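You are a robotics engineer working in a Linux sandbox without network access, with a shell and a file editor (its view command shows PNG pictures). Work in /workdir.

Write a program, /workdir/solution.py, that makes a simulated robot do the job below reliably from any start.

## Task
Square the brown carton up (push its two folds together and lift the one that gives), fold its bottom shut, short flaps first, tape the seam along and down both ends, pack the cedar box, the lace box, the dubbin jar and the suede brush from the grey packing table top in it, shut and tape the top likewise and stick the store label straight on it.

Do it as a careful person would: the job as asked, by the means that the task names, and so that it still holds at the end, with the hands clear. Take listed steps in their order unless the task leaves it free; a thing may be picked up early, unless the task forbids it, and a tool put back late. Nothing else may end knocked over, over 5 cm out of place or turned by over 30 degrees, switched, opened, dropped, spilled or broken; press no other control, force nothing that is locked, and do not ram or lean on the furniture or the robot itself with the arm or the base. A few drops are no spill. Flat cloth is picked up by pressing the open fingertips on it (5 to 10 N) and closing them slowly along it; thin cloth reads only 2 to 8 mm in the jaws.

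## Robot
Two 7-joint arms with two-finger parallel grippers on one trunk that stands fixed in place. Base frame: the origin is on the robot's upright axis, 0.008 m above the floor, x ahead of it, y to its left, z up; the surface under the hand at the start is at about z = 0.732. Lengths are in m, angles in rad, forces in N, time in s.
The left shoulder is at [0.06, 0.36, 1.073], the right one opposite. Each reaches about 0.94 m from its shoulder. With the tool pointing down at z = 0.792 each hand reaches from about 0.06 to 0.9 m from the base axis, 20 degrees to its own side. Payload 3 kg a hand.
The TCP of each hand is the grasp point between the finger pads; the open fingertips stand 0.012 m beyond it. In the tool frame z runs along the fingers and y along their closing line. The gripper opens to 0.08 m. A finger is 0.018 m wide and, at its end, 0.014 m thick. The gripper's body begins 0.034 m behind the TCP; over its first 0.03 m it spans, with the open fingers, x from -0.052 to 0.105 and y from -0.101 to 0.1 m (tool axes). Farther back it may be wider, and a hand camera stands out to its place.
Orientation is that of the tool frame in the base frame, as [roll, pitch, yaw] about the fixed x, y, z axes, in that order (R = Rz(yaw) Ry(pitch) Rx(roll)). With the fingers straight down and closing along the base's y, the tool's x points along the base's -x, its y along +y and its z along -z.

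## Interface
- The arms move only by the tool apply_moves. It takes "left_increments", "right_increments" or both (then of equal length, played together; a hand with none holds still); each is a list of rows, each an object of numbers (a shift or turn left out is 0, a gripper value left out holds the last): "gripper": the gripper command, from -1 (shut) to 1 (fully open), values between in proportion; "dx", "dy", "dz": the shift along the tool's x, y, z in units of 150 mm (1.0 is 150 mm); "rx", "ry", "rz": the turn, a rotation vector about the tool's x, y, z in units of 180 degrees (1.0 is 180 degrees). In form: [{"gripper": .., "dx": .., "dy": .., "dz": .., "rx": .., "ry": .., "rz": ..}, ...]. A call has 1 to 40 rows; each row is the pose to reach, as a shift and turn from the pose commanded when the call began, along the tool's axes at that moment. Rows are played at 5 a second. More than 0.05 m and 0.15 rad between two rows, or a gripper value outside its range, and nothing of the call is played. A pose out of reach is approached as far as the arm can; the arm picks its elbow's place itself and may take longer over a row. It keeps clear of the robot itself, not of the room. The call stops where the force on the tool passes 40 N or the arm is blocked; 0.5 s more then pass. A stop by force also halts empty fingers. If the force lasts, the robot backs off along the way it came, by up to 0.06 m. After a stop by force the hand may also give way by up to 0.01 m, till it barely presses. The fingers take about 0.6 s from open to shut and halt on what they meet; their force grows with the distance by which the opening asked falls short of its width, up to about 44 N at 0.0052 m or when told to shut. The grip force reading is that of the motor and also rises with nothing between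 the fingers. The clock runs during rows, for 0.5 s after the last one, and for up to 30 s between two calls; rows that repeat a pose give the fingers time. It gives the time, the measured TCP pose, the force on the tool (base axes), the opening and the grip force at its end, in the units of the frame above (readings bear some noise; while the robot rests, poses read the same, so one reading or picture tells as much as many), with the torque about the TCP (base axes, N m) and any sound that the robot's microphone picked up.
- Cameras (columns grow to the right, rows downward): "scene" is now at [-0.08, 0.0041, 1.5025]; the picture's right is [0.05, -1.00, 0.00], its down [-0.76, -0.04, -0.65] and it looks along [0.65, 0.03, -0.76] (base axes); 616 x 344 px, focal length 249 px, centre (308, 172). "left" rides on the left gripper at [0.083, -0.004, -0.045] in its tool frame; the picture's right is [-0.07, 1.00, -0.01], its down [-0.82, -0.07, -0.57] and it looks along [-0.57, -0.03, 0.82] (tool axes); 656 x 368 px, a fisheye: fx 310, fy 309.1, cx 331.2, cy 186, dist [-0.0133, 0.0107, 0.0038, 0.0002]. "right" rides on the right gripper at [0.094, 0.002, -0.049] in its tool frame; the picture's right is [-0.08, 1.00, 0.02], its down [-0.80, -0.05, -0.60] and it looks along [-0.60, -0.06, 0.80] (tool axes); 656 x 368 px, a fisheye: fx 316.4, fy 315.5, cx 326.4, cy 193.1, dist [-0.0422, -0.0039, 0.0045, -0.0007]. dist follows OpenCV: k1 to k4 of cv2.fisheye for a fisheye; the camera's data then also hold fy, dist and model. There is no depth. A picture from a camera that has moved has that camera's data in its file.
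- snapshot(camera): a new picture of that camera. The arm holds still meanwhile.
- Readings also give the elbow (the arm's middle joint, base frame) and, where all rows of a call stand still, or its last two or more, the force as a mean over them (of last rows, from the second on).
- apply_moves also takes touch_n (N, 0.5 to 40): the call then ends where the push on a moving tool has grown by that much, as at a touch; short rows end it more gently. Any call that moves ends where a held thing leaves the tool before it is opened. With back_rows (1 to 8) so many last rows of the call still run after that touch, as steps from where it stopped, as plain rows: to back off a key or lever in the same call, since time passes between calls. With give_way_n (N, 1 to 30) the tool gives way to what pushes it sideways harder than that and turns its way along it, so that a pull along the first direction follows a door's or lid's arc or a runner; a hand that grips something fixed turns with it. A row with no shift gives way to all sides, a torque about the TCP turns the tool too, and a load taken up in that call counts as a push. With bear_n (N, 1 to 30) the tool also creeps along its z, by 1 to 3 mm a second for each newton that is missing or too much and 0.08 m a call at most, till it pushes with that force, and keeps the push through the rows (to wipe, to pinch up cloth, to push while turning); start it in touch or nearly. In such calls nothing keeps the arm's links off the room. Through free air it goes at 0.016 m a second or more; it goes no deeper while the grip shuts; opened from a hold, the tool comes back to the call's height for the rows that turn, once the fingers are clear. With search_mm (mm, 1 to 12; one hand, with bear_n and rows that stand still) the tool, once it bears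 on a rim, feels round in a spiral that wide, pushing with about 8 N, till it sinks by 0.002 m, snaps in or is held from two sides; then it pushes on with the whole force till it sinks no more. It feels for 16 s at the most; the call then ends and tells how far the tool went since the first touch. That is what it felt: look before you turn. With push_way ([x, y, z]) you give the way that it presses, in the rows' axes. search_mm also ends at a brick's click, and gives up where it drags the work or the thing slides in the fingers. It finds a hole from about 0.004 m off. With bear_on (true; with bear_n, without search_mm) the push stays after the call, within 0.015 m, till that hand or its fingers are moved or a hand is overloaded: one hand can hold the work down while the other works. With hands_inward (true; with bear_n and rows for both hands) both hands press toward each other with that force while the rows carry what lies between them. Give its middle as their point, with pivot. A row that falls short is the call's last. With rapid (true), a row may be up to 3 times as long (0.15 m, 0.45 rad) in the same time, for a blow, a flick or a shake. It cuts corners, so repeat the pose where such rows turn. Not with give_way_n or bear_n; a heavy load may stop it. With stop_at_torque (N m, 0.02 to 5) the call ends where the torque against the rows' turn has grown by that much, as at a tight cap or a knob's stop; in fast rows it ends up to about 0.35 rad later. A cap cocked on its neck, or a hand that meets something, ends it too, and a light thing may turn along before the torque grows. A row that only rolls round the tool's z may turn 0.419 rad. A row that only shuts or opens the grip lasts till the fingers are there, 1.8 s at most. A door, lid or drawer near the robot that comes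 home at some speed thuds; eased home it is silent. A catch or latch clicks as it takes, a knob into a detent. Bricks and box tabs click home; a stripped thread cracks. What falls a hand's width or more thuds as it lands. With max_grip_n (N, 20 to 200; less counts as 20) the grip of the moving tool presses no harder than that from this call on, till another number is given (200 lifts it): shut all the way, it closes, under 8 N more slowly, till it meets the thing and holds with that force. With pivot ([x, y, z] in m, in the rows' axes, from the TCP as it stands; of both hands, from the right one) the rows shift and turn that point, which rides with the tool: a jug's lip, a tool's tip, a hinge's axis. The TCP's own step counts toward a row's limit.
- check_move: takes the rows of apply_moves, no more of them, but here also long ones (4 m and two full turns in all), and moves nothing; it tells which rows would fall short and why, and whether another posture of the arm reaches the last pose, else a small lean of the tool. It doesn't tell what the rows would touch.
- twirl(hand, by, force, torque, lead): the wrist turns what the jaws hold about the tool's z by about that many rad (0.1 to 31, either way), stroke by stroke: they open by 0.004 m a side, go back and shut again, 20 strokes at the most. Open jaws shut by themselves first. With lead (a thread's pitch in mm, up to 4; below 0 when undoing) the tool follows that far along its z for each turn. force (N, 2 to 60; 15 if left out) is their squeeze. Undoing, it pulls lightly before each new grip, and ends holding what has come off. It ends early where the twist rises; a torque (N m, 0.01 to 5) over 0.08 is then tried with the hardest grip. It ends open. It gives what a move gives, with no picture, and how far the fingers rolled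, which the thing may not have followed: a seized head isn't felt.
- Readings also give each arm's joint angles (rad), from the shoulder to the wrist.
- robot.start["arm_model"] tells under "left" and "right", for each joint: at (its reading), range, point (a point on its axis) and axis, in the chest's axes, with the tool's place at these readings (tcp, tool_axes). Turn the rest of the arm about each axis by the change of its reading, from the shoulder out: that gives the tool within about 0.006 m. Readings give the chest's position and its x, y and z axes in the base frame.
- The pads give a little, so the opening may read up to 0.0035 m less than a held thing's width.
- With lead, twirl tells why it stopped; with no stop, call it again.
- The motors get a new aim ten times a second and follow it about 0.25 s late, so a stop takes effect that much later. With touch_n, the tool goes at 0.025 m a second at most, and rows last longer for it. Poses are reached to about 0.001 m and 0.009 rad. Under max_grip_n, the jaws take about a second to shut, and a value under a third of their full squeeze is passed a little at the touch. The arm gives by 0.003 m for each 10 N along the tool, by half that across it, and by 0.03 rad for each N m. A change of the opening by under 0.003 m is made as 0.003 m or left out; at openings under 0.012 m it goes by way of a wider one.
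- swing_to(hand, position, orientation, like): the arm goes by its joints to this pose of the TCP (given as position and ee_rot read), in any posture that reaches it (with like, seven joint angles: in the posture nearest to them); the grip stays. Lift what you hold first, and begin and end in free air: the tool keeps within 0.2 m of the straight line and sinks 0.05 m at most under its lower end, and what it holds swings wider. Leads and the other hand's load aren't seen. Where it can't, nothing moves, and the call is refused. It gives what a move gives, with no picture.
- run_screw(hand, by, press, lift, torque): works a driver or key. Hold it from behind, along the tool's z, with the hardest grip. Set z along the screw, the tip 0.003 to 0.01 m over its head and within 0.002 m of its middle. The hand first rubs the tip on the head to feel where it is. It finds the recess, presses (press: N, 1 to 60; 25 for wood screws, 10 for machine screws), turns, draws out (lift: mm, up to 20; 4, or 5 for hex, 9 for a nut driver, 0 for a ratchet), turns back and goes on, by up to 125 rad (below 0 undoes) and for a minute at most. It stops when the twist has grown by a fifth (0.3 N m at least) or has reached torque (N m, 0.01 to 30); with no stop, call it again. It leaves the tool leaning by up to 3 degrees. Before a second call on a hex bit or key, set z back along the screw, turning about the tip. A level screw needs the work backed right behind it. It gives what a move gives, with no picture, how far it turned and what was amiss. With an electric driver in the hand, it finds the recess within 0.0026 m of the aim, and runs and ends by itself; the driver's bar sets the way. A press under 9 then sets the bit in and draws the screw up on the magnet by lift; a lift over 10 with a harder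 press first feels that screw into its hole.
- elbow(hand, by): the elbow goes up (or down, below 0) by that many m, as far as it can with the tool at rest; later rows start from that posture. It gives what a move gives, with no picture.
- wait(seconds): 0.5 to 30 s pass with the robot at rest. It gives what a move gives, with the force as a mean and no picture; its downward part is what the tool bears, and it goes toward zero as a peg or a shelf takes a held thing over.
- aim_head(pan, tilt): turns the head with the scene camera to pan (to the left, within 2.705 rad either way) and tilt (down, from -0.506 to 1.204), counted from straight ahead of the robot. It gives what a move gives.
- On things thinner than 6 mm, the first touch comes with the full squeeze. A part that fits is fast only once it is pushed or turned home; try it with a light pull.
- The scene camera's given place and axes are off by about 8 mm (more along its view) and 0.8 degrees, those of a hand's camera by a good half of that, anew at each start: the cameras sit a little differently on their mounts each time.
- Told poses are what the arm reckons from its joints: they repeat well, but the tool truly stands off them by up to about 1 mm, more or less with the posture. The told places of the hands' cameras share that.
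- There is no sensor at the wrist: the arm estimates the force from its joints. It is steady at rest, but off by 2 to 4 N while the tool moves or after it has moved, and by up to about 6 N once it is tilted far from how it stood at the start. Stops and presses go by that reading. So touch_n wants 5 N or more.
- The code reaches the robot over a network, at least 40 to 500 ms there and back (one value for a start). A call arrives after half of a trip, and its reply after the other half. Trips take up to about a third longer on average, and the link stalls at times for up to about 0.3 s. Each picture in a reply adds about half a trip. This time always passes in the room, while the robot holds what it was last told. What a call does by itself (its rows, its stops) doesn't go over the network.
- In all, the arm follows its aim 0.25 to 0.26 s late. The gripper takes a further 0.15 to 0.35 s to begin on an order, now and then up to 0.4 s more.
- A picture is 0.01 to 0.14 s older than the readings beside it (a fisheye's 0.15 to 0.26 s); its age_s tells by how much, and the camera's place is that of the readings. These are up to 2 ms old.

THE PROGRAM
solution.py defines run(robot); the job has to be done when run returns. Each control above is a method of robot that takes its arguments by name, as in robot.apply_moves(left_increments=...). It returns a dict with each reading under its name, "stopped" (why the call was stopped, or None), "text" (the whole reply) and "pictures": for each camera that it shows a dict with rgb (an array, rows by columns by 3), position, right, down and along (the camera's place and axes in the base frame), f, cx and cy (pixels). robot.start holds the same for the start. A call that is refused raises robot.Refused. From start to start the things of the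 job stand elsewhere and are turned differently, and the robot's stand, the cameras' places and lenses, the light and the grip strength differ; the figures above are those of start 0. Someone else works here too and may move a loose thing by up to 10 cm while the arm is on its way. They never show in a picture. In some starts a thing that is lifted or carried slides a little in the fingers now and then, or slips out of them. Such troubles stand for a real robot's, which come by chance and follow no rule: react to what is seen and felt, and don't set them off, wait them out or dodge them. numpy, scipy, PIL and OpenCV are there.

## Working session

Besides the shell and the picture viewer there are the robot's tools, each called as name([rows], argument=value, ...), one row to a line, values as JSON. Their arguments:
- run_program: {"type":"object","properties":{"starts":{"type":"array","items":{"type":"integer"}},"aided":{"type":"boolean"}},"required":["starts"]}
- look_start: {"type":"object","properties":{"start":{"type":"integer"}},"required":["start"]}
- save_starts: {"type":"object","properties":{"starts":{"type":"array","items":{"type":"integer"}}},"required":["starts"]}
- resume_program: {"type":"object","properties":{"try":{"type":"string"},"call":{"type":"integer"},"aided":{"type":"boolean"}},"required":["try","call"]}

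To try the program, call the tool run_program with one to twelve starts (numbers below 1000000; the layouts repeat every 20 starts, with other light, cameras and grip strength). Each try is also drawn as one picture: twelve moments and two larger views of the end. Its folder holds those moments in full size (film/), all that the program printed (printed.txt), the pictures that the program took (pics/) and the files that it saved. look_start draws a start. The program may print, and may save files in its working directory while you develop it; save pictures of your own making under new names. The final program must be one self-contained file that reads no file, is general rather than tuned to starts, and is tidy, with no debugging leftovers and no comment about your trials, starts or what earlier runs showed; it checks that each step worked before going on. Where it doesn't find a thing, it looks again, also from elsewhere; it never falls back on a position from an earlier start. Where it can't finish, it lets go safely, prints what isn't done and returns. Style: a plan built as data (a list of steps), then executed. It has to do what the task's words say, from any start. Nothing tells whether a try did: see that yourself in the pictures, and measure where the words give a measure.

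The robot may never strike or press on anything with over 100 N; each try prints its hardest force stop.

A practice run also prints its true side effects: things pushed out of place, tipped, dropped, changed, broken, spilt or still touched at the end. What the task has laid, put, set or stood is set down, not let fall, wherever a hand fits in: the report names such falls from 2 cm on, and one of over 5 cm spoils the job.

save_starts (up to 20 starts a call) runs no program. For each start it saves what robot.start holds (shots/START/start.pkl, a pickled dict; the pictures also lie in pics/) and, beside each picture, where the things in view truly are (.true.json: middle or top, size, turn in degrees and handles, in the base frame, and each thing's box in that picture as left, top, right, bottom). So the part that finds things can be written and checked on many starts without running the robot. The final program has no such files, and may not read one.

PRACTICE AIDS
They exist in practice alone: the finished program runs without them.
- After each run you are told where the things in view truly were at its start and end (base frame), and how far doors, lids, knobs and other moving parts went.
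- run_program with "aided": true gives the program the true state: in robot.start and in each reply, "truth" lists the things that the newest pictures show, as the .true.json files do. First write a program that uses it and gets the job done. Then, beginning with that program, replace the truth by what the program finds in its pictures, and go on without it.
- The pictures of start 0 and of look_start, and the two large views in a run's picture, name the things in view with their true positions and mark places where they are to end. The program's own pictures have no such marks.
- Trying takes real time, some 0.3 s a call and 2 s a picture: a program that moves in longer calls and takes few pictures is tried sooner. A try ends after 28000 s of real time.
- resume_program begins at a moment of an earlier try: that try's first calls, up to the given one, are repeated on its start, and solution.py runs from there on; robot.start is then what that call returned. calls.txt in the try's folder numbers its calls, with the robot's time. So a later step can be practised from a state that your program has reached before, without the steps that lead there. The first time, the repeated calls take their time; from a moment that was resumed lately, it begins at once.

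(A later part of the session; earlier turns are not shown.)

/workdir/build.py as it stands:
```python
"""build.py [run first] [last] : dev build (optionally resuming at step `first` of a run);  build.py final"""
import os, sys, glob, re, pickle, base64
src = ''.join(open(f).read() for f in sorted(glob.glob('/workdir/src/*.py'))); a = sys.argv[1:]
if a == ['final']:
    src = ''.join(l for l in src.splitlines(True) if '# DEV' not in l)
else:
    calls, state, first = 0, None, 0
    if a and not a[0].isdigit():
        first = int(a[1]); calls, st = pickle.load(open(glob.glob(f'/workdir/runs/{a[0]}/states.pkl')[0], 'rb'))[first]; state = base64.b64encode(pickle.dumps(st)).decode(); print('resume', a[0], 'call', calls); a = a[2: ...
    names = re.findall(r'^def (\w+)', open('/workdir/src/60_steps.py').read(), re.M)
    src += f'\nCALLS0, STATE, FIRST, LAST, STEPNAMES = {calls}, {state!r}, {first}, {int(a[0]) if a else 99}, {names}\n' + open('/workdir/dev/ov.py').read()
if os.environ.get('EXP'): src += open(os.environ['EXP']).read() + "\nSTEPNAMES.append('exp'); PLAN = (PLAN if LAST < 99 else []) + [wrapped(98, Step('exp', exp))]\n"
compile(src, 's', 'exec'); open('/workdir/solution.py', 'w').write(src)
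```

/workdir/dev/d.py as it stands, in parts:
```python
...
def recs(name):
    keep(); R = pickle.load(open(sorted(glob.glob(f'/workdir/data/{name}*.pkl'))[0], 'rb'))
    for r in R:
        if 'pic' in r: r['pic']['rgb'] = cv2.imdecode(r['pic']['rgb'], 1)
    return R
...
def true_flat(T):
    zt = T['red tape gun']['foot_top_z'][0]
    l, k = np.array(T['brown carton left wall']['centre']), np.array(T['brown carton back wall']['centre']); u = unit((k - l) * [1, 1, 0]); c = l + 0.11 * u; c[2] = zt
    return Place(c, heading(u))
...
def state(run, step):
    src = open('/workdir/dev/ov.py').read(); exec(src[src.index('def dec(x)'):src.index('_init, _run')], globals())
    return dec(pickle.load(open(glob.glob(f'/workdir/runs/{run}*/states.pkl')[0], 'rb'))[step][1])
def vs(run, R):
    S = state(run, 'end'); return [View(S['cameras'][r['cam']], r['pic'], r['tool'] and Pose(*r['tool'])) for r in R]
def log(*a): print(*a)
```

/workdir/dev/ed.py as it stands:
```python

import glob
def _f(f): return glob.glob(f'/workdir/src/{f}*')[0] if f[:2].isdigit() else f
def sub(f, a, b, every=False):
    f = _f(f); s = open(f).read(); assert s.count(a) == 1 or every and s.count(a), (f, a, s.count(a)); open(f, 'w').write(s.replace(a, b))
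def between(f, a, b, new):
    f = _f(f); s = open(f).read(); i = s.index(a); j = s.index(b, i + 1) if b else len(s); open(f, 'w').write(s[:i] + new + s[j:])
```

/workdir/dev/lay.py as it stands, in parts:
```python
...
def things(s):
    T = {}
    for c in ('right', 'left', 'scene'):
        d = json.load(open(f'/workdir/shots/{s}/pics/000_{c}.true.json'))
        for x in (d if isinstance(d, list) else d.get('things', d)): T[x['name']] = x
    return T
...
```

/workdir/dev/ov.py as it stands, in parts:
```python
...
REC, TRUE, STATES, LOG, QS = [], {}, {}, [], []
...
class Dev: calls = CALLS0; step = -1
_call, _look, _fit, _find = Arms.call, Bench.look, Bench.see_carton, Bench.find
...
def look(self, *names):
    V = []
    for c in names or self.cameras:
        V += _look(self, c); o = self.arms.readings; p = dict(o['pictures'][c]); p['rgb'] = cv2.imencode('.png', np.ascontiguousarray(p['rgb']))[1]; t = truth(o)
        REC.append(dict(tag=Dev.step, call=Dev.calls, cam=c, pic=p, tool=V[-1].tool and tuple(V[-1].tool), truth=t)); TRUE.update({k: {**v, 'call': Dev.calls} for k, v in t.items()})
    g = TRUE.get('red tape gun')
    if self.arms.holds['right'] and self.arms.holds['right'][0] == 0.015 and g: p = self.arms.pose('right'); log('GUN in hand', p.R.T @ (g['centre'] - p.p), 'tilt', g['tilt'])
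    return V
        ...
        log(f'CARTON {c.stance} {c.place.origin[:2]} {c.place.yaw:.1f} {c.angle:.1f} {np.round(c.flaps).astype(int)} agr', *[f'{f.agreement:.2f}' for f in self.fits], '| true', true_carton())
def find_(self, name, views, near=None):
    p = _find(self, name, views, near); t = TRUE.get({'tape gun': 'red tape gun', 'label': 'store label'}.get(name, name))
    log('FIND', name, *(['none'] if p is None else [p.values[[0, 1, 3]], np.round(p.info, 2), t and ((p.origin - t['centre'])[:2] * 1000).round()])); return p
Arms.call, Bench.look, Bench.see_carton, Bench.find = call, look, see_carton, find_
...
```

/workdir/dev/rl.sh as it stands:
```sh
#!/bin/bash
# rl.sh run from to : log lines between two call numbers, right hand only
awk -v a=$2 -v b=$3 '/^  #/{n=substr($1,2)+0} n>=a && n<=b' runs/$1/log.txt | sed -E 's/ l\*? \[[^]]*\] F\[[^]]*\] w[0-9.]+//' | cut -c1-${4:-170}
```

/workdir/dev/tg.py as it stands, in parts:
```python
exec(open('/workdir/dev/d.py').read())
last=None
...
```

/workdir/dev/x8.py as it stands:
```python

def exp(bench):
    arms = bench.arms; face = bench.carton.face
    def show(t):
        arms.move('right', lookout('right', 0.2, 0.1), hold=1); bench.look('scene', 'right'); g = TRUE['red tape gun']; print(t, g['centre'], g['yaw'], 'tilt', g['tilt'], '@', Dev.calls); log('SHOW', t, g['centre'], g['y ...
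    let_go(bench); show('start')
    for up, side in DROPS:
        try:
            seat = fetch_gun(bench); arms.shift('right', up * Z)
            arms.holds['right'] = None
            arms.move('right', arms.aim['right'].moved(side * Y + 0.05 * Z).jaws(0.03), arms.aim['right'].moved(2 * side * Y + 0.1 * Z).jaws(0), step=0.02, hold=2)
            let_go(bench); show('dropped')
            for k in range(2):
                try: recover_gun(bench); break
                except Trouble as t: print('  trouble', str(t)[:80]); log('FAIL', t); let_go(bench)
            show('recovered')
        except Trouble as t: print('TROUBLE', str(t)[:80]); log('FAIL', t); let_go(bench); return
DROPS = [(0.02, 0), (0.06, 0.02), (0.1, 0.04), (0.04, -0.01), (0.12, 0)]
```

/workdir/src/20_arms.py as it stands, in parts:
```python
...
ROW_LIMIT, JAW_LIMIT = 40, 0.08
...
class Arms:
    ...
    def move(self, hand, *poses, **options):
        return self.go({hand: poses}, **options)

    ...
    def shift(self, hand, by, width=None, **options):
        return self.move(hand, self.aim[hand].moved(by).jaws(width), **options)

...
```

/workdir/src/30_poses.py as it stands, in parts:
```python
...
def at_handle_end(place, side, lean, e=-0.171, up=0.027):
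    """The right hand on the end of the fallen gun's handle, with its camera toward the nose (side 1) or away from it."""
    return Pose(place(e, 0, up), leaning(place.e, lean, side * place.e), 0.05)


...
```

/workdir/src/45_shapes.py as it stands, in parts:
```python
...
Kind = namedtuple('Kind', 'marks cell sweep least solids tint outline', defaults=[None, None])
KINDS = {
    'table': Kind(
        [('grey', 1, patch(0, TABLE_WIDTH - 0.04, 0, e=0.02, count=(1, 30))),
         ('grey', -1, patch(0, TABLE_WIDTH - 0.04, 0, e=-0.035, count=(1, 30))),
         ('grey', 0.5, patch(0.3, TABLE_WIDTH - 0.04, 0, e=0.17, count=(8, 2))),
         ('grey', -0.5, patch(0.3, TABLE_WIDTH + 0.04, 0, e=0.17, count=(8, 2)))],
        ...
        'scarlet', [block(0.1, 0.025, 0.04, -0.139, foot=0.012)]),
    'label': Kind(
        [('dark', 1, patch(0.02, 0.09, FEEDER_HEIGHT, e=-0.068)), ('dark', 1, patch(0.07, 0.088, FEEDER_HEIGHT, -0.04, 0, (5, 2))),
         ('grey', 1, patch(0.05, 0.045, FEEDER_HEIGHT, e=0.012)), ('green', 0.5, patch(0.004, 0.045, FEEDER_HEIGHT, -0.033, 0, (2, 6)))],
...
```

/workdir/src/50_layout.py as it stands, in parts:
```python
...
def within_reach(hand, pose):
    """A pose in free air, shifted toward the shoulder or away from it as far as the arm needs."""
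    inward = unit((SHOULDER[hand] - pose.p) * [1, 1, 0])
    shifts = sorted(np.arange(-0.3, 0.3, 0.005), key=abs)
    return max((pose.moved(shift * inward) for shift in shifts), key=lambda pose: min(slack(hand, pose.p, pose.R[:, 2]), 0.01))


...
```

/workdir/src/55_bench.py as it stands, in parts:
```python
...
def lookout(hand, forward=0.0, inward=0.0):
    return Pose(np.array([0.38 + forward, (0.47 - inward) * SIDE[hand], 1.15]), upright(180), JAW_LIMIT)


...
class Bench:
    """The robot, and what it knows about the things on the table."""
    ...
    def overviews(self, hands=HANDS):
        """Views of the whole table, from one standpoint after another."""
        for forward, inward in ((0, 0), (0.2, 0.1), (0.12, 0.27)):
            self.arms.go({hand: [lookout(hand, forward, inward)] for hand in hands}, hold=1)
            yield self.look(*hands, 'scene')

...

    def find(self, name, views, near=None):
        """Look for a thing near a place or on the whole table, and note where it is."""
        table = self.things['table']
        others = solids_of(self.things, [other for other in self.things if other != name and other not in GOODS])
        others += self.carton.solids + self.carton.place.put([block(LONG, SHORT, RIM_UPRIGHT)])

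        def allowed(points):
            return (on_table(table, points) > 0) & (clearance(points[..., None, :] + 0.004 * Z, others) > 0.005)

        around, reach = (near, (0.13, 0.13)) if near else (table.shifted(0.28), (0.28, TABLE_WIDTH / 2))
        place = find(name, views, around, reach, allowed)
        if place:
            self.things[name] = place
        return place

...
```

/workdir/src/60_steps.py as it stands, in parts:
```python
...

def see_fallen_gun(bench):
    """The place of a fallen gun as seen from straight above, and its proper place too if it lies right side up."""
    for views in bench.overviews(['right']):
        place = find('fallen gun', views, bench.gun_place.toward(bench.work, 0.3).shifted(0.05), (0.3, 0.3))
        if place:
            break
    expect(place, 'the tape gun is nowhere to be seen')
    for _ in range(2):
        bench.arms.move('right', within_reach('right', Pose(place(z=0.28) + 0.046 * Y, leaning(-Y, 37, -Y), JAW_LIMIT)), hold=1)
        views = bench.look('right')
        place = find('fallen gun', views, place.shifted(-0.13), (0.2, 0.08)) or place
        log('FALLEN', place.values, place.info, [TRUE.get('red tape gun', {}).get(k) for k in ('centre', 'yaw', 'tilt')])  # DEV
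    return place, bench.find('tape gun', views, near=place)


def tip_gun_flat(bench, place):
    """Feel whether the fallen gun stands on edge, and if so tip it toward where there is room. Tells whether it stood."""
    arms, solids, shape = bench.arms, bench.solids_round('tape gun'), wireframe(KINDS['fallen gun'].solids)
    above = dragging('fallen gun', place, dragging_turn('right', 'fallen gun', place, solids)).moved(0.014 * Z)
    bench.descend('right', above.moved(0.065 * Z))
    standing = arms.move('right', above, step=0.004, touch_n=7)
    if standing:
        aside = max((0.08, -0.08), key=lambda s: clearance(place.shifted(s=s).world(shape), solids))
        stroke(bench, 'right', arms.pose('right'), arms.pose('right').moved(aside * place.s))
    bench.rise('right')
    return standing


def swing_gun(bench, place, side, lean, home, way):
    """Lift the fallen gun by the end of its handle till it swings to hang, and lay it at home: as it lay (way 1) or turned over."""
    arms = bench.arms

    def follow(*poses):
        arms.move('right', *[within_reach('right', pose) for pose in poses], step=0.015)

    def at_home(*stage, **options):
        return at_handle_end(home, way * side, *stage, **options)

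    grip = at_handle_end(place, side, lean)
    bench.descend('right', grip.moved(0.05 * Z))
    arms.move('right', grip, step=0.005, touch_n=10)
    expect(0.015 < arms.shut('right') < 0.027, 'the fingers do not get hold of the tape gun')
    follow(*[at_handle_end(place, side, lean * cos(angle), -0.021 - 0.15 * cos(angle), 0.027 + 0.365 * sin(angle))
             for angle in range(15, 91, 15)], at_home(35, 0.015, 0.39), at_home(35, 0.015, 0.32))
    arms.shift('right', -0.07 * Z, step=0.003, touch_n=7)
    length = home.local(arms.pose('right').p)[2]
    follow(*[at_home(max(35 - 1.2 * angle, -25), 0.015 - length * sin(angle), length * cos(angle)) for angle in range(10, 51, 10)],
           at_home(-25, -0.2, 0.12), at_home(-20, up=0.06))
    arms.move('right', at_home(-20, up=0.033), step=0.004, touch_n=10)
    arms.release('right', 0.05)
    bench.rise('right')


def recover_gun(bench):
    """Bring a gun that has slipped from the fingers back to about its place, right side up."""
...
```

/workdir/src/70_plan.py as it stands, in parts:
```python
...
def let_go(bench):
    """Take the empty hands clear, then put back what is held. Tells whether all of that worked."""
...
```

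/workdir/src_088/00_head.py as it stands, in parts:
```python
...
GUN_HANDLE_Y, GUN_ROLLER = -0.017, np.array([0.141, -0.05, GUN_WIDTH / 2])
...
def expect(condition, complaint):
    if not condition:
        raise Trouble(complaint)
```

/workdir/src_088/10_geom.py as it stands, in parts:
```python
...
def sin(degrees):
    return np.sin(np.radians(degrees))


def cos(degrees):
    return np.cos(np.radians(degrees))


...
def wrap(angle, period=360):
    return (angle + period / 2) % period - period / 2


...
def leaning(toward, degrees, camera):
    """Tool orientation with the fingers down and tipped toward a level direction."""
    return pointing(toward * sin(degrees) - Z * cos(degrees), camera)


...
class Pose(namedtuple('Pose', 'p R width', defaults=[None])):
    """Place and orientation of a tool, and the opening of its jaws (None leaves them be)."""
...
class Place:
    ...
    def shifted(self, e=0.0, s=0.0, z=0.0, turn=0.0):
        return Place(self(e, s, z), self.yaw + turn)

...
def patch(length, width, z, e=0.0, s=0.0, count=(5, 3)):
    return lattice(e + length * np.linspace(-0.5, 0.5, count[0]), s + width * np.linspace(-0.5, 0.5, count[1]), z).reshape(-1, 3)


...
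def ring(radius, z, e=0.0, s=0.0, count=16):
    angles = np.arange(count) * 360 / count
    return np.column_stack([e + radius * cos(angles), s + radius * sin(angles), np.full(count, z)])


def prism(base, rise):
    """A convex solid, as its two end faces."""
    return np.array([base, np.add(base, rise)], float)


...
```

View /tmp/a.png

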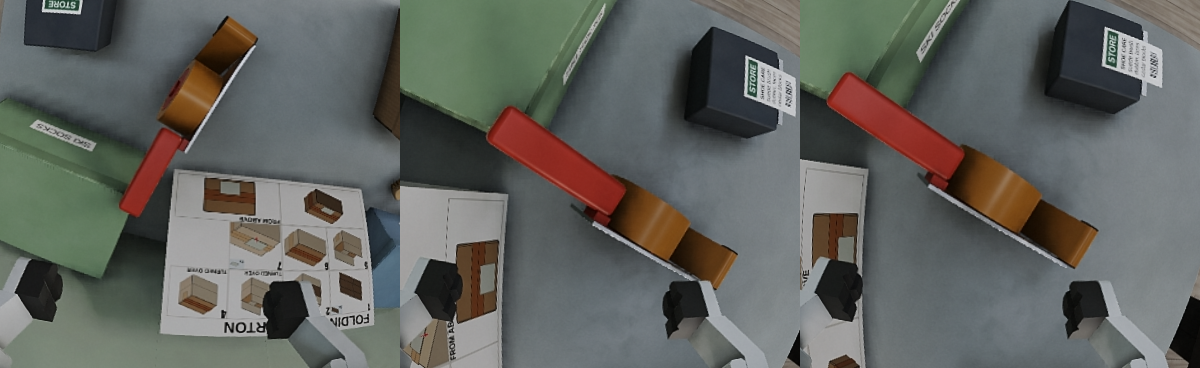

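```bash
cd /workdir && dev/rl.sh 091_start119 243 254 250 | sed -E 's/the force on the tool changed by as much as was asked.*/touch/; s/\(([0-9]\.[0-9]{2})[0-9]*, ([0-9]\.[0-9]{2})[0-9]*\)/\1 \2/' | cut -c1-100; cat > /tmp/e.py <<'EOF'
exec(open('/workdir/dev/ed.py').read())
sub('45', "    'label': Kind(\n", """    'gun on edge': Kind(
        [('orange', 1, patch(0.08, 0.03, 0.09, count=(7, 3))), ('orange', -1, patch(0.07, 0.11, 0.07, count=(5, 2))),
         ('scarlet', 1, patch(0.035, 0.012, 0.06, -0.115, count=(4, 2)))],
        0.008, 360, 1.3, [prism(ring(0.055, -0.025, s=0.056)[:, [0, 2, 1]], 0.05 * Y)], 'tan'),
    'label': Kind(
""")
sub('55', "def find(self, name, views, near=None):", "def find(self, name, views, near=None, kind=None):")
sub('55', "place = find(name, views, around, reach, allowed)", "place = find(kind or name, views, around, reach, allowed)")
sub('dev/ov.py', "def find_(self, name, views, near=None):\n    p = _find(self, name, views, near)", "def find_(self, name, views, near=None, kind=None):\n    p = _find(self, name, views, near, kind)")
sub('dev/ov.py', "log('FIND', name, *", "log('FIND', kind or name, *")
between('60', 'def see_fallen_gun', 'def tip_gun_flat', '''def see_fallen_gun(bench):
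    """The place of a fallen gun as seen from straight above, and its proper place too if it lies right side up."""
    def seen(views):
        return bench.find('tape gun', views, kind='gun on edge') or bench.find('tape gun', views, kind='fallen gun')

    place = next(filter(None, map(seen, bench.overviews(['right']))), None)
    expect(place, 'the tape gun is nowhere to be seen')
    for _ in range(2):
        bench.arms.move('right', within_reach('right', Pose(place(z=0.3) + 0.046 * Y, leaning(-Y, 37, -Y), JAW_LIMIT)), hold=1)
        views = bench.look('right')
        place = seen(views) or place
        log('FALLEN', [TRUE.get('red tape gun', {}).get(k) for k in ('centre', 'yaw', 'tilt')])  # DEV
    return place, bench.find('tape gun', views, near=place)


''')
sub('60', '''-0.021 - 0.15 * cos(angle), 0.027 + 0.365 * sin(angle))
             for angle in range(15, 91, 15)], at_home(35, 0.015, 0.39), at_home(35, 0.015, 0.32))
    arms.shift('right', -0.07 * Z''', '''-0.071 - 0.1 * cos(angle), 0.027 + 0.41 * sin(angle))
             for angle in range(15, 91, 15)], at_home(25, -0.03, 0.43), at_home(25, -0.03, 0.32))
    arms.shift('right', -0.08 * Z''')
sub('60', "at_home(max(35 - 1.2 * angle, -25), 0.015 - length", "at_home(max(25 - 1.3 * angle, -30), -0.03 - length")
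sub('60', "at_home(-25, -0.2, 0.12)", "at_home(-30, -0.22, 0.12)")
EOF
python3 /tmp/e.py; cat > dev/g2.py <<'EOF'
exec(open('/workdir/dev/d.py').read())
for run,calls in (('091_start119',(288,291,294,296,312,314,323,326,328,337,340)),('089_start119',(188,191,193)),('088_start115',(187,191,194,197)),('084_start114',(255,435))):
    S=state(run,'end'); b=Bench.__new__(Bench); vars(b).update(S); R=recs(run)
    for c in calls:
        rr=[r for r in R if r['call']==c or (r['call']==c+1 and r['cam']=='scene')]
        if not rr: continue
        V=vs(run,rr); g=rr[0]['truth'].get('red tape gun',{})
        out=[]
        for k in ('gun on edge','fallen gun'):
            K=KINDS[k]; KINDS[k]=K._replace(least=0.5)
            p=b.find('tape gun',V,kind=k); out.append('none' if not p else f'{p.origin[:2].round(3)} {wrap(p.yaw):.0f} {np.round(p.info,2)}')
        print(run[:3],c,len(V),rr[0]['tool'] and round(rr[0]['tool'][0][2],2),g.get('centre',[0,0])[:2],g.get('yaw'),g.get('tilt'),'|',' | '.join(out))
EOF
python3 dev/g2.py
```

```text
  #243 t448 L1650 r* [ 0.561 -0.325  1.012] F[-1 -3  1] w79.6 
FALLEN [  0.564  -0.368   0.732 -56.847] 1.28 0.49 [[0.556, -0.33, 0.76], -57.0, 0]
FIND tape gun [  0.559  -0.331 -56.23 ] [2.97 0.87] [ 3. -1.]
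  #245 t455 L1681 r* [ 0.47  -0.226  0.808] F[ 1 -1  2] w49.5 
  #246 t458 L1682 r* [ 0.47  -0.226  0.759] F[ 2 -1  0] w49.5 
  #247 t460 L1683 r* [ 0.47  -0.226  0.759] F[ 2 -1  0] w21.8 
  #248 t468 L1684 r* [ 0.522 -0.383  1.121] F[ 0 -1 -2] w21.8 
  #249 t470 L1684 r* [ 0.517 -0.386  1.054] F[-2 -1  1] w21.8 
  #250 t473 L1686 r* [ 0.518 -0.387  1.024] F[ 1 -1 -1] w21.8 stopped in row 12 (right hand): touch
  #251 t480 L1688 r* [ 0.338 -0.343  0.793] F[-1 -2  2] w21.8 
  #252 t482 L1690 r* [ 0.338 -0.343  0.766] F[-1 -1 -1] w21.8 
  #253 t484 L1691 r* [ 0.338 -0.343  0.765] F[-1 -1  0] w49.9 
  #254 t486 L1692 r* [ 0.338 -0.344  1.022] F[-1  0  0] w49.9 
091 288 2 1.15 [0, 0] None None | [ 0.626 -0.36 ] 151 [1.78 0.78] | none
091 291 2 1.15 [0.655, -0.373] 152.0 90 | [ 0.63  -0.361] 153 [1.93 0.7 ] | [ 0.705 -0.388] 156 [1.05 0.53]
091 294 1 1.01 [0.655, -0.373] 152.0 90 | [ 0.57  -0.323] 148 [1.97 0.4 ] | none
091 296 1 1.01 [0.655, -0.373] 152.0 90 | [ 0.636 -0.362] 153 [1.98 0.68] | none
091 312 1 1.01 [0.655, -0.373] 152.0 90 | [ 0.613 -0.348] 147 [1.98 0.36] | [ 0.646 -0.361] 153 [1.25 0.48]
091 314 1 1.01 [0.655, -0.373] 152.0 90 | [ 0.615 -0.35 ] 149 [1.97 0.37] | none
091 323 2 1.15 [0, 0] None None | [ 0.629 -0.308] -167 [1.77 0.68] | [ 0.676 -0.268] -174 [0.96 0.36]
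091 326 1 1.01 [0.667, -0.297] -167.0 90 | [ 0.616 -0.313] -166 [1.96 0.44] | [ 0.656 -0.326] -159 [1.32 0.34]
091 328 1 1.01 [0.667, -0.297] -167.0 90 | [ 0.634 -0.305] -167 [1.97 0.45] | [ 0.648 -0.277] -175 [1.36 0.37]
091 337 2 1.15 [0, 0] None None | none | [ 0.605 -0.198] -174 [1.37 0.82]
091 340 1 1.01 [0.641, -0.211] -176.0 0 | none | [ 0.605 -0.191] -179 [1.3  0.48]
089 188 2 1.15 [0.651, -0.397] -174.0 90 | [ 0.613 -0.402] -173 [1.77 0.73] | [ 0.592 -0.42 ] -167 [1.24 0.41]
089 191 1 1.01 [0.651, -0.397] -174.0 90 | none | none
089 193 1 1.01 [0.651, -0.397] -174.0 90 | [ 0.612 -0.4  ] -175 [1.81 0.37] | [ 0.601 -0.431] -164 [1.36 0.72]
088 187 1 0.98 [0.586, -0.337] 12.0 122 | [ 0.625 -0.357] -0 [1.98 0.34] | [ 0.646 -0.309] 12 [1.34 0.42]
088 191 2 1.15 [0, 0] None None | [ 0.631 -0.348] 9 [1.72 0.45] | [ 0.626 -0.327] 8 [1.33 0.63]
088 194 2 1.15 [0, 0] None None | [ 0.627 -0.348] 8 [1.68 0.46] | [ 0.627 -0.331] 7 [1.35 0.64]
088 197 2 1.15 [0, 0] None None | none | [ 0.641 -0.319] 10 [1.29 0.83]
084 255 2 0.9 [0.455, -0.386] -28.0 177 | none | [ 0.5   -0.393] -29 [0.98 0.73]
084 435 2 1.15 [0.475, -0.306] -38.0 175 | none | [ 0.512 -0.313] -37 [1.13 0.89]
```

```bash
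cd /workdir && cat > /tmp/e.py <<'EOF'
exec(open('/workdir/dev/ed.py').read())
between('60', 'def see_fallen_gun', 'def tip_gun_flat', '''def see_fallen_gun(bench):
    """The place of a fallen gun's roll, and the gun's proper place too if it lies right side up."""
    views = sum(bench.overviews(['right']), [])
    place = bench.find('tape gun', views, kind='gun on edge') or bench.find('tape gun', views, kind='fallen gun')
    log('FALLEN', [TRUE.get('red tape gun', {}).get(k) for k in ('centre', 'yaw', 'tilt')])  # DEV
    expect(place, 'the tape gun is nowhere to be seen')
    return place, bench.find('tape gun', views, near=place)


''')
sub('60', "0.027 + 0.41 * sin(angle)", "0.027 + 0.425 * sin(angle)")
sub('60', "at_home(25, -0.03, 0.43)", "at_home(25, -0.03, 0.45)")
sub('dev/x8.py', "DROPS = [(0.02, 0), (0.06, 0.02), (0.1, 0.04), (0.04, -0.01), (0.12, 0)]", "DROPS = [(0.0, 0), (0.05, 0.02), (0.1, 0.03), (0.03, -0.02), (0.15, 0.01), (0.08, 0)]")
EOF
python3 /tmp/e.py; EXP=dev/x8.py python3 build.py 088_start114 8
```

```text
resume 088_start114 call 163
```

resume_program(try="088_start114", call=163, aided=true)

```text
start 114: the program ran to its end; ended at 1083 s after 389 calls; force stops 0; side effects: none; picture: runs/092_start114/film.png
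truly, at the start (base frame, m): brown carton middle [0.674, 0.003, 0.739], turned -76.0 degrees; cedar box middle [0.731, 0.35, 0.755], turned 171.0 degrees; brown carton inside top [0.631, -0.008, 0.815], turned -76.0 degrees; lace box middle [0.766, 0.243, 0.75], turned 123.0 degrees; dubbin jar middle [0.424, 0.098, 0.759], turned -125.0 degrees; suede brush middle [0.583, 0.23, 0.753], turned -171.0 degrees; store label middle [0.383, -0.528, 0.812], turned -118.0 degrees; brown carton back bottom flap middle [0.624, -0.164, 0.748], turned to 0.0 degrees (shut 90.0, open 0.0); red tape gun middle [0.549, -0.37, 0.766], turned -45.0 degrees; brown carton back wall middle [0.71, -0.142, 0.748], turned to 178.0 degrees (shut 90.0, open 0.0); brown carton front bottom flap middle [0.588, -0.018, 0.739], turned to 0.0 degrees (shut 90.0, open 0.0); brown carton left bottom flap middle [0.583, 0.017, 0.745], turned to 0.0 degrees (shut 90.0, open 0.0); brown carton back top flap middle [0.797, -0.121, 0.748], turned to 0.0 degrees (shut 90.0, open 0.0); brown carton left wall middle [0.666, 0.037, 0.745], turned to 2.0 degrees (shut 90.0, open 0.0); label feeder middle [0.417, -0.546, 0.774], turned -118.0 degrees; brown carton front top flap middle [0.76, 0.025, 0.739], turned to 0.0 degrees (shut 90.0, open 0.0)
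truly, at the end (base frame, m): brown carton middle [0.562, -0.007, 0.863], turned 3.0 degrees; cedar box middle [0.731, 0.35, 0.755], turned 171.0 degrees; brown carton inside top [0.558, 0.069, 0.908], turned 3.0 degrees; lace box middle [0.453, 0.432, 0.75], turned 178.0 degrees; dubbin jar middle [0.412, -0.167, 0.759], turned -107.0 degrees; suede brush middle [0.451, 0.352, 0.753], turned 178.0 degrees; store label middle [0.383, -0.528, 0.812], turned -118.0 degrees; red tape gun middle [0.549, -0.375, 0.766], turned -45.0 degrees; store box lid middle [0.87, -0.551, 0.863], turned -92.0 degrees; label feeder middle [0.417, -0.546, 0.774], turned -118.0 degrees; brown carton back bottom flap middle [0.562, 0.119, 0.941], turned to 45.0 degrees (shut 90.0, open 0.0); brown carton front bottom flap middle [0.561, 0.023, 0.937], turned to 52.7 degrees (shut 90.0, open 0.0)
truly, parts that move: brown carton back bottom flap turns from 90 (shut) to 0 (open) degrees: 0 at the start, -2 to 88.6 on the way, 45 at the end; brown carton back wall turns from 90 (shut) to 0 (open) degrees: 178 at the start, 52.8 to 178 on the way, 92.5 at the end; brown carton front bottom flap turns from 90 (shut) to 0 (open) degrees: 0 at the start, -2.5 to 90.3 on the way, 52.7 at the end; brown carton left bottom flap turns from 90 (shut) to 0 (open) degrees: 0 at the start, 0 to 100.1 on the way, 88.8 at the end; brown carton back top flap turns from 90 (shut) to 0 (open) degrees: 0 at the start, -0.7 to 1 on the way, -0.3 at the end; brown carton left wall turns from 90 (shut) to 0 (open) degrees: 2 at the start, 2 to 127.2 on the way, 87.5 at the end; brown carton front top flap turns from 90 (shut) to 0 (open) degrees: 0 at the start, 0 to 8.3 on the way, 1.9 at the end; brown carton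 left top flap turns from 90 (shut) to 0 (open) degrees: 0 at the start, 0 to 0 on the way, 0 at the end
start [0.549, -0.37, 0.766] -45.0 tilt 0 @ 172
dropped [0.679, -0.281, 0.766] -142.0 tilt 0 @ 195
recovered [0.556, -0.378, 0.766] -44.0 tilt 0 @ 226
dropped [0.753, -0.293, 0.766] 178.0 tilt 0 @ 249
recovered [0.555, -0.376, 0.766] -45.0 tilt 0 @ 293
dropped [0.687, -0.303, 0.786] -171.0 tilt 90 @ 315
recovered [0.556, -0.378, 0.766] -45.0 tilt 0 @ 378
dropped [0.72, -0.321, 0.766] -134.0 tilt 0 @ 401
recovered [0.553, -0.376, 0.766] -44.0 tilt 0 @ 432
dropped [0.72, -0.206, 0.766] 139.0 tilt 0 @ 454
recovered [0.548, -0.37, 0.766] -44.0 tilt 0 @ 485
dropped [0.737, -0.188, 0.766] -167.0 tilt 0 @ 508
recovered [0.549, -0.375, 0.766] -45.0 tilt 0 @ 552
The carton is packed, taped and labelled.
```

```bash
cd /workdir && cat > dev/x9.py <<'EOF'

def exp(bench):
    arms = bench.arms; Dev.calls = 167
    def show(t):
        arms.move('right', lookout('right', 0.2, 0.1), hold=1); bench.look('scene', 'right'); g = TRUE['red tape gun']; print(t, g['centre'], g['yaw'], 'tilt', g['tilt'], '@', Dev.calls); log('SHOW', t, g['centre'], g['yaw'], g['tilt'])
    def rec():
        for k in range(2):
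            try: recover_gun(bench); break
            except Trouble as t: print('  trouble', str(t)[:80]); log('FAIL', t); let_go(bench)
        show('recovered')
    bench.gun_place = bench.things['tape gun']; let_go(bench); show('start'); rec()
    home = bench.gun_place.shifted(0.036, GUN_HANDLE_Y)
    for spot in (home.shifted(0.02, 0.05, turn=-20), home.shifted(0.05, 0.06, turn=-160)):
        swing_gun(bench, see_fallen_gun(bench)[0], -1, -20, spot, -1); show('flipped'); rec()
EOF
EXP=dev/x9.py python3 build.py 088_start115 8; sed -n 165,169p runs/088_start115/calls.txt | cut -c1-100
```

```text
resume 088_start115 call 139
165 310.2 s snapshot
166 310.6 s snapshot
167 311.0 s snapshot
168 315.1 s apply_moves
169 316.1 s apply_moves
```

resume_program(try="088_start115", call=167, aided=true)

```text
start 115: the program ran to its end; ended at 923 s after 453 calls; force stops 2, the hardest at 44 N; side effects: kit gun on the floor; picture: runs/093_start115/film.png
truly, at the start (base frame, m): brown carton middle [0.592, 0.039, 0.742], turned -52.0 degrees; cedar box middle [0.571, 0.498, 0.759], turned -10.0 degrees; brown carton inside top [0.557, 0.012, 0.819], turned -52.0 degrees; lace box middle [0.783, 0.421, 0.754], turned 18.0 degrees; dubbin jar middle [0.655, 0.27, 0.763], turned 43.0 degrees; suede brush middle [0.56, 0.288, 0.757], turned -93.0 degrees; store label middle [0.51, -0.435, 0.816], turned -95.0 degrees; brown carton left bottom flap middle [0.504, 0.015, 0.749], turned to 0.0 degrees (shut 90.0, open 0.0); brown carton front bottom flap middle [0.522, -0.015, 0.742], turned to 0.0 degrees (shut 90.0, open 0.0); brown carton left wall middle [0.571, 0.067, 0.749], turned to 2.0 degrees (shut 90.0, open 0.0); brown carton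 back bottom flap middle [0.614, -0.134, 0.751], turned to 0.0 degrees (shut 90.0, open 0.0); red tape gun middle [0.526, -0.265, 0.77], turned 5.0 degrees; brown carton left top flap middle [0.638, 0.119, 0.749], turned to 0.0 degrees (shut 90.0, open 0.0); brown carton back wall middle [0.684, -0.079, 0.751], turned to 178.0 degrees (shut 90.0, open 0.0); brown carton front top flap middle [0.662, 0.094, 0.742], turned to 0.0 degrees (shut 90.0, open 0.0)
truly, at the end (base frame, m): brown carton middle [0.541, -0.01, 0.867], turned 4.0 degrees; cedar box middle [0.571, 0.498, 0.759], turned -10.0 degrees; brown carton inside top [0.536, 0.066, 0.912], turned 4.0 degrees; lace box middle [0.783, 0.421, 0.754], turned 18.0 degrees; dubbin jar middle [0.716, 0.31, 0.763], turned 66.0 degrees; suede brush middle [0.483, 0.386, 0.757], turned -99.0 degrees; store label middle [0.48, -0.419, 0.784], turned -95.0 degrees; label feeder middle [0.547, -0.439, 0.778], turned -95.0 degrees; brown carton back bottom flap middle [0.54, 0.113, 0.941], turned to 52.9 degrees (shut 90.0, open 0.0)
truly, parts that move: brown carton left bottom flap turns from 90 (shut) to 0 (open) degrees: 0 at the start, 0 to 96.2 on the way, 88.8 at the end; brown carton front bottom flap turns from 90 (shut) to 0 (open) degrees: 0 at the start, -2.4 to 90.3 on the way, 52.9 at the end; brown carton left wall turns from 90 (shut) to 0 (open) degrees: 2 at the start, 2 to 127.3 on the way, 87.5 at the end; brown carton back bottom flap turns from 90 (shut) to 0 (open) degrees: 0 at the start, -1.9 to 90.3 on the way, 52.9 at the end; brown carton left top flap turns from 90 (shut) to 0 (open) degrees: 0 at the start, 0 to 0.3 on the way, 0.3 at the end; brown carton back wall turns from 90 (shut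) to 0 (open) degrees: 178 at the start, 52.7 to 178 on the way, 92.5 at the end; brown carton front top flap turns from 90 (shut) to 0 (open) degrees: 0 at the start, 0 to 6.7 on the way, 1.4 at the end; brown carton back top flap turns from 90 (shut) to 0 (open) degrees: 0 at the start, -0.7 to 1.2 on the way, 0.4 at the end
start [0.586, -0.337, 0.789] 12.0 tilt 122 @ 176
  trouble stopped in row 14 (right hand): the force on the tool passed its limit at 44 N (
recovered [0.523, -0.265, 0.77] 6.0 tilt 0 @ 247
flipped [0.523, -0.265, 0.77] 6.0 tilt 0 @ 269
  trouble the tape gun is nowhere to be seen
  trouble the tape gun is nowhere to be seen
recovered [0.523, -0.265, 0.77] 6.0 tilt 0 @ 302
Trying to exp: the tape gun is nowhere to be seen
start [0.523, -0.265, 0.77] 6.0 tilt 0 @ 176
  trouble the tape gun is nowhere to be seen
  trouble the tape gun is nowhere to be seen
recovered [0.523, -0.265, 0.77] 6.0 tilt 0 @ 209
Trying to exp: the tape gun is nowhere to be seen
start [0.523, -0.265, 0.77] 6.0 tilt 0 @ 176
  trouble the tape gun is nowhere to be seen
  trouble the tape gun is nowhere to be seen
recovered [0.523, -0.265, 0.77] 6.0 tilt 0 @ 209
Trying to exp: the tape gun is nowhere to be seen
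start [0.523, -0.265, 0.77] 6.0 tilt 0 @ 176
  trouble the tape gun is nowhere to be seen
  trouble the tape gun is nowhere to be seen
recovered [0.523, -0.265, 0.77] 6.0 tilt 0 @ 209
Trying to exp: the tape gun is nowhere to be seen
start [0.523, -0.265, 0.77] 6.0 tilt 0 @ 176
  trouble the tape gun is nowhere to be seen
  trouble the tape gun is nowhere to be seen
recovered [0.523, -0.265, 0.77] 6.0 tilt 0 @ 209
Trying to exp: the tape gun is nowhere to be seen
start [0.523, -0.265, 0.77] 6.0 tilt 0 @ 176
  trouble the tape gun is nowhere to be seen
  trouble the tape gun is nowhere to be seen
recovered [0.523, -0.265, 0.77] 6.0 tilt 0 @ 209
Trying to exp: the tape gun is nowhere to be seen
Not done: exp
```

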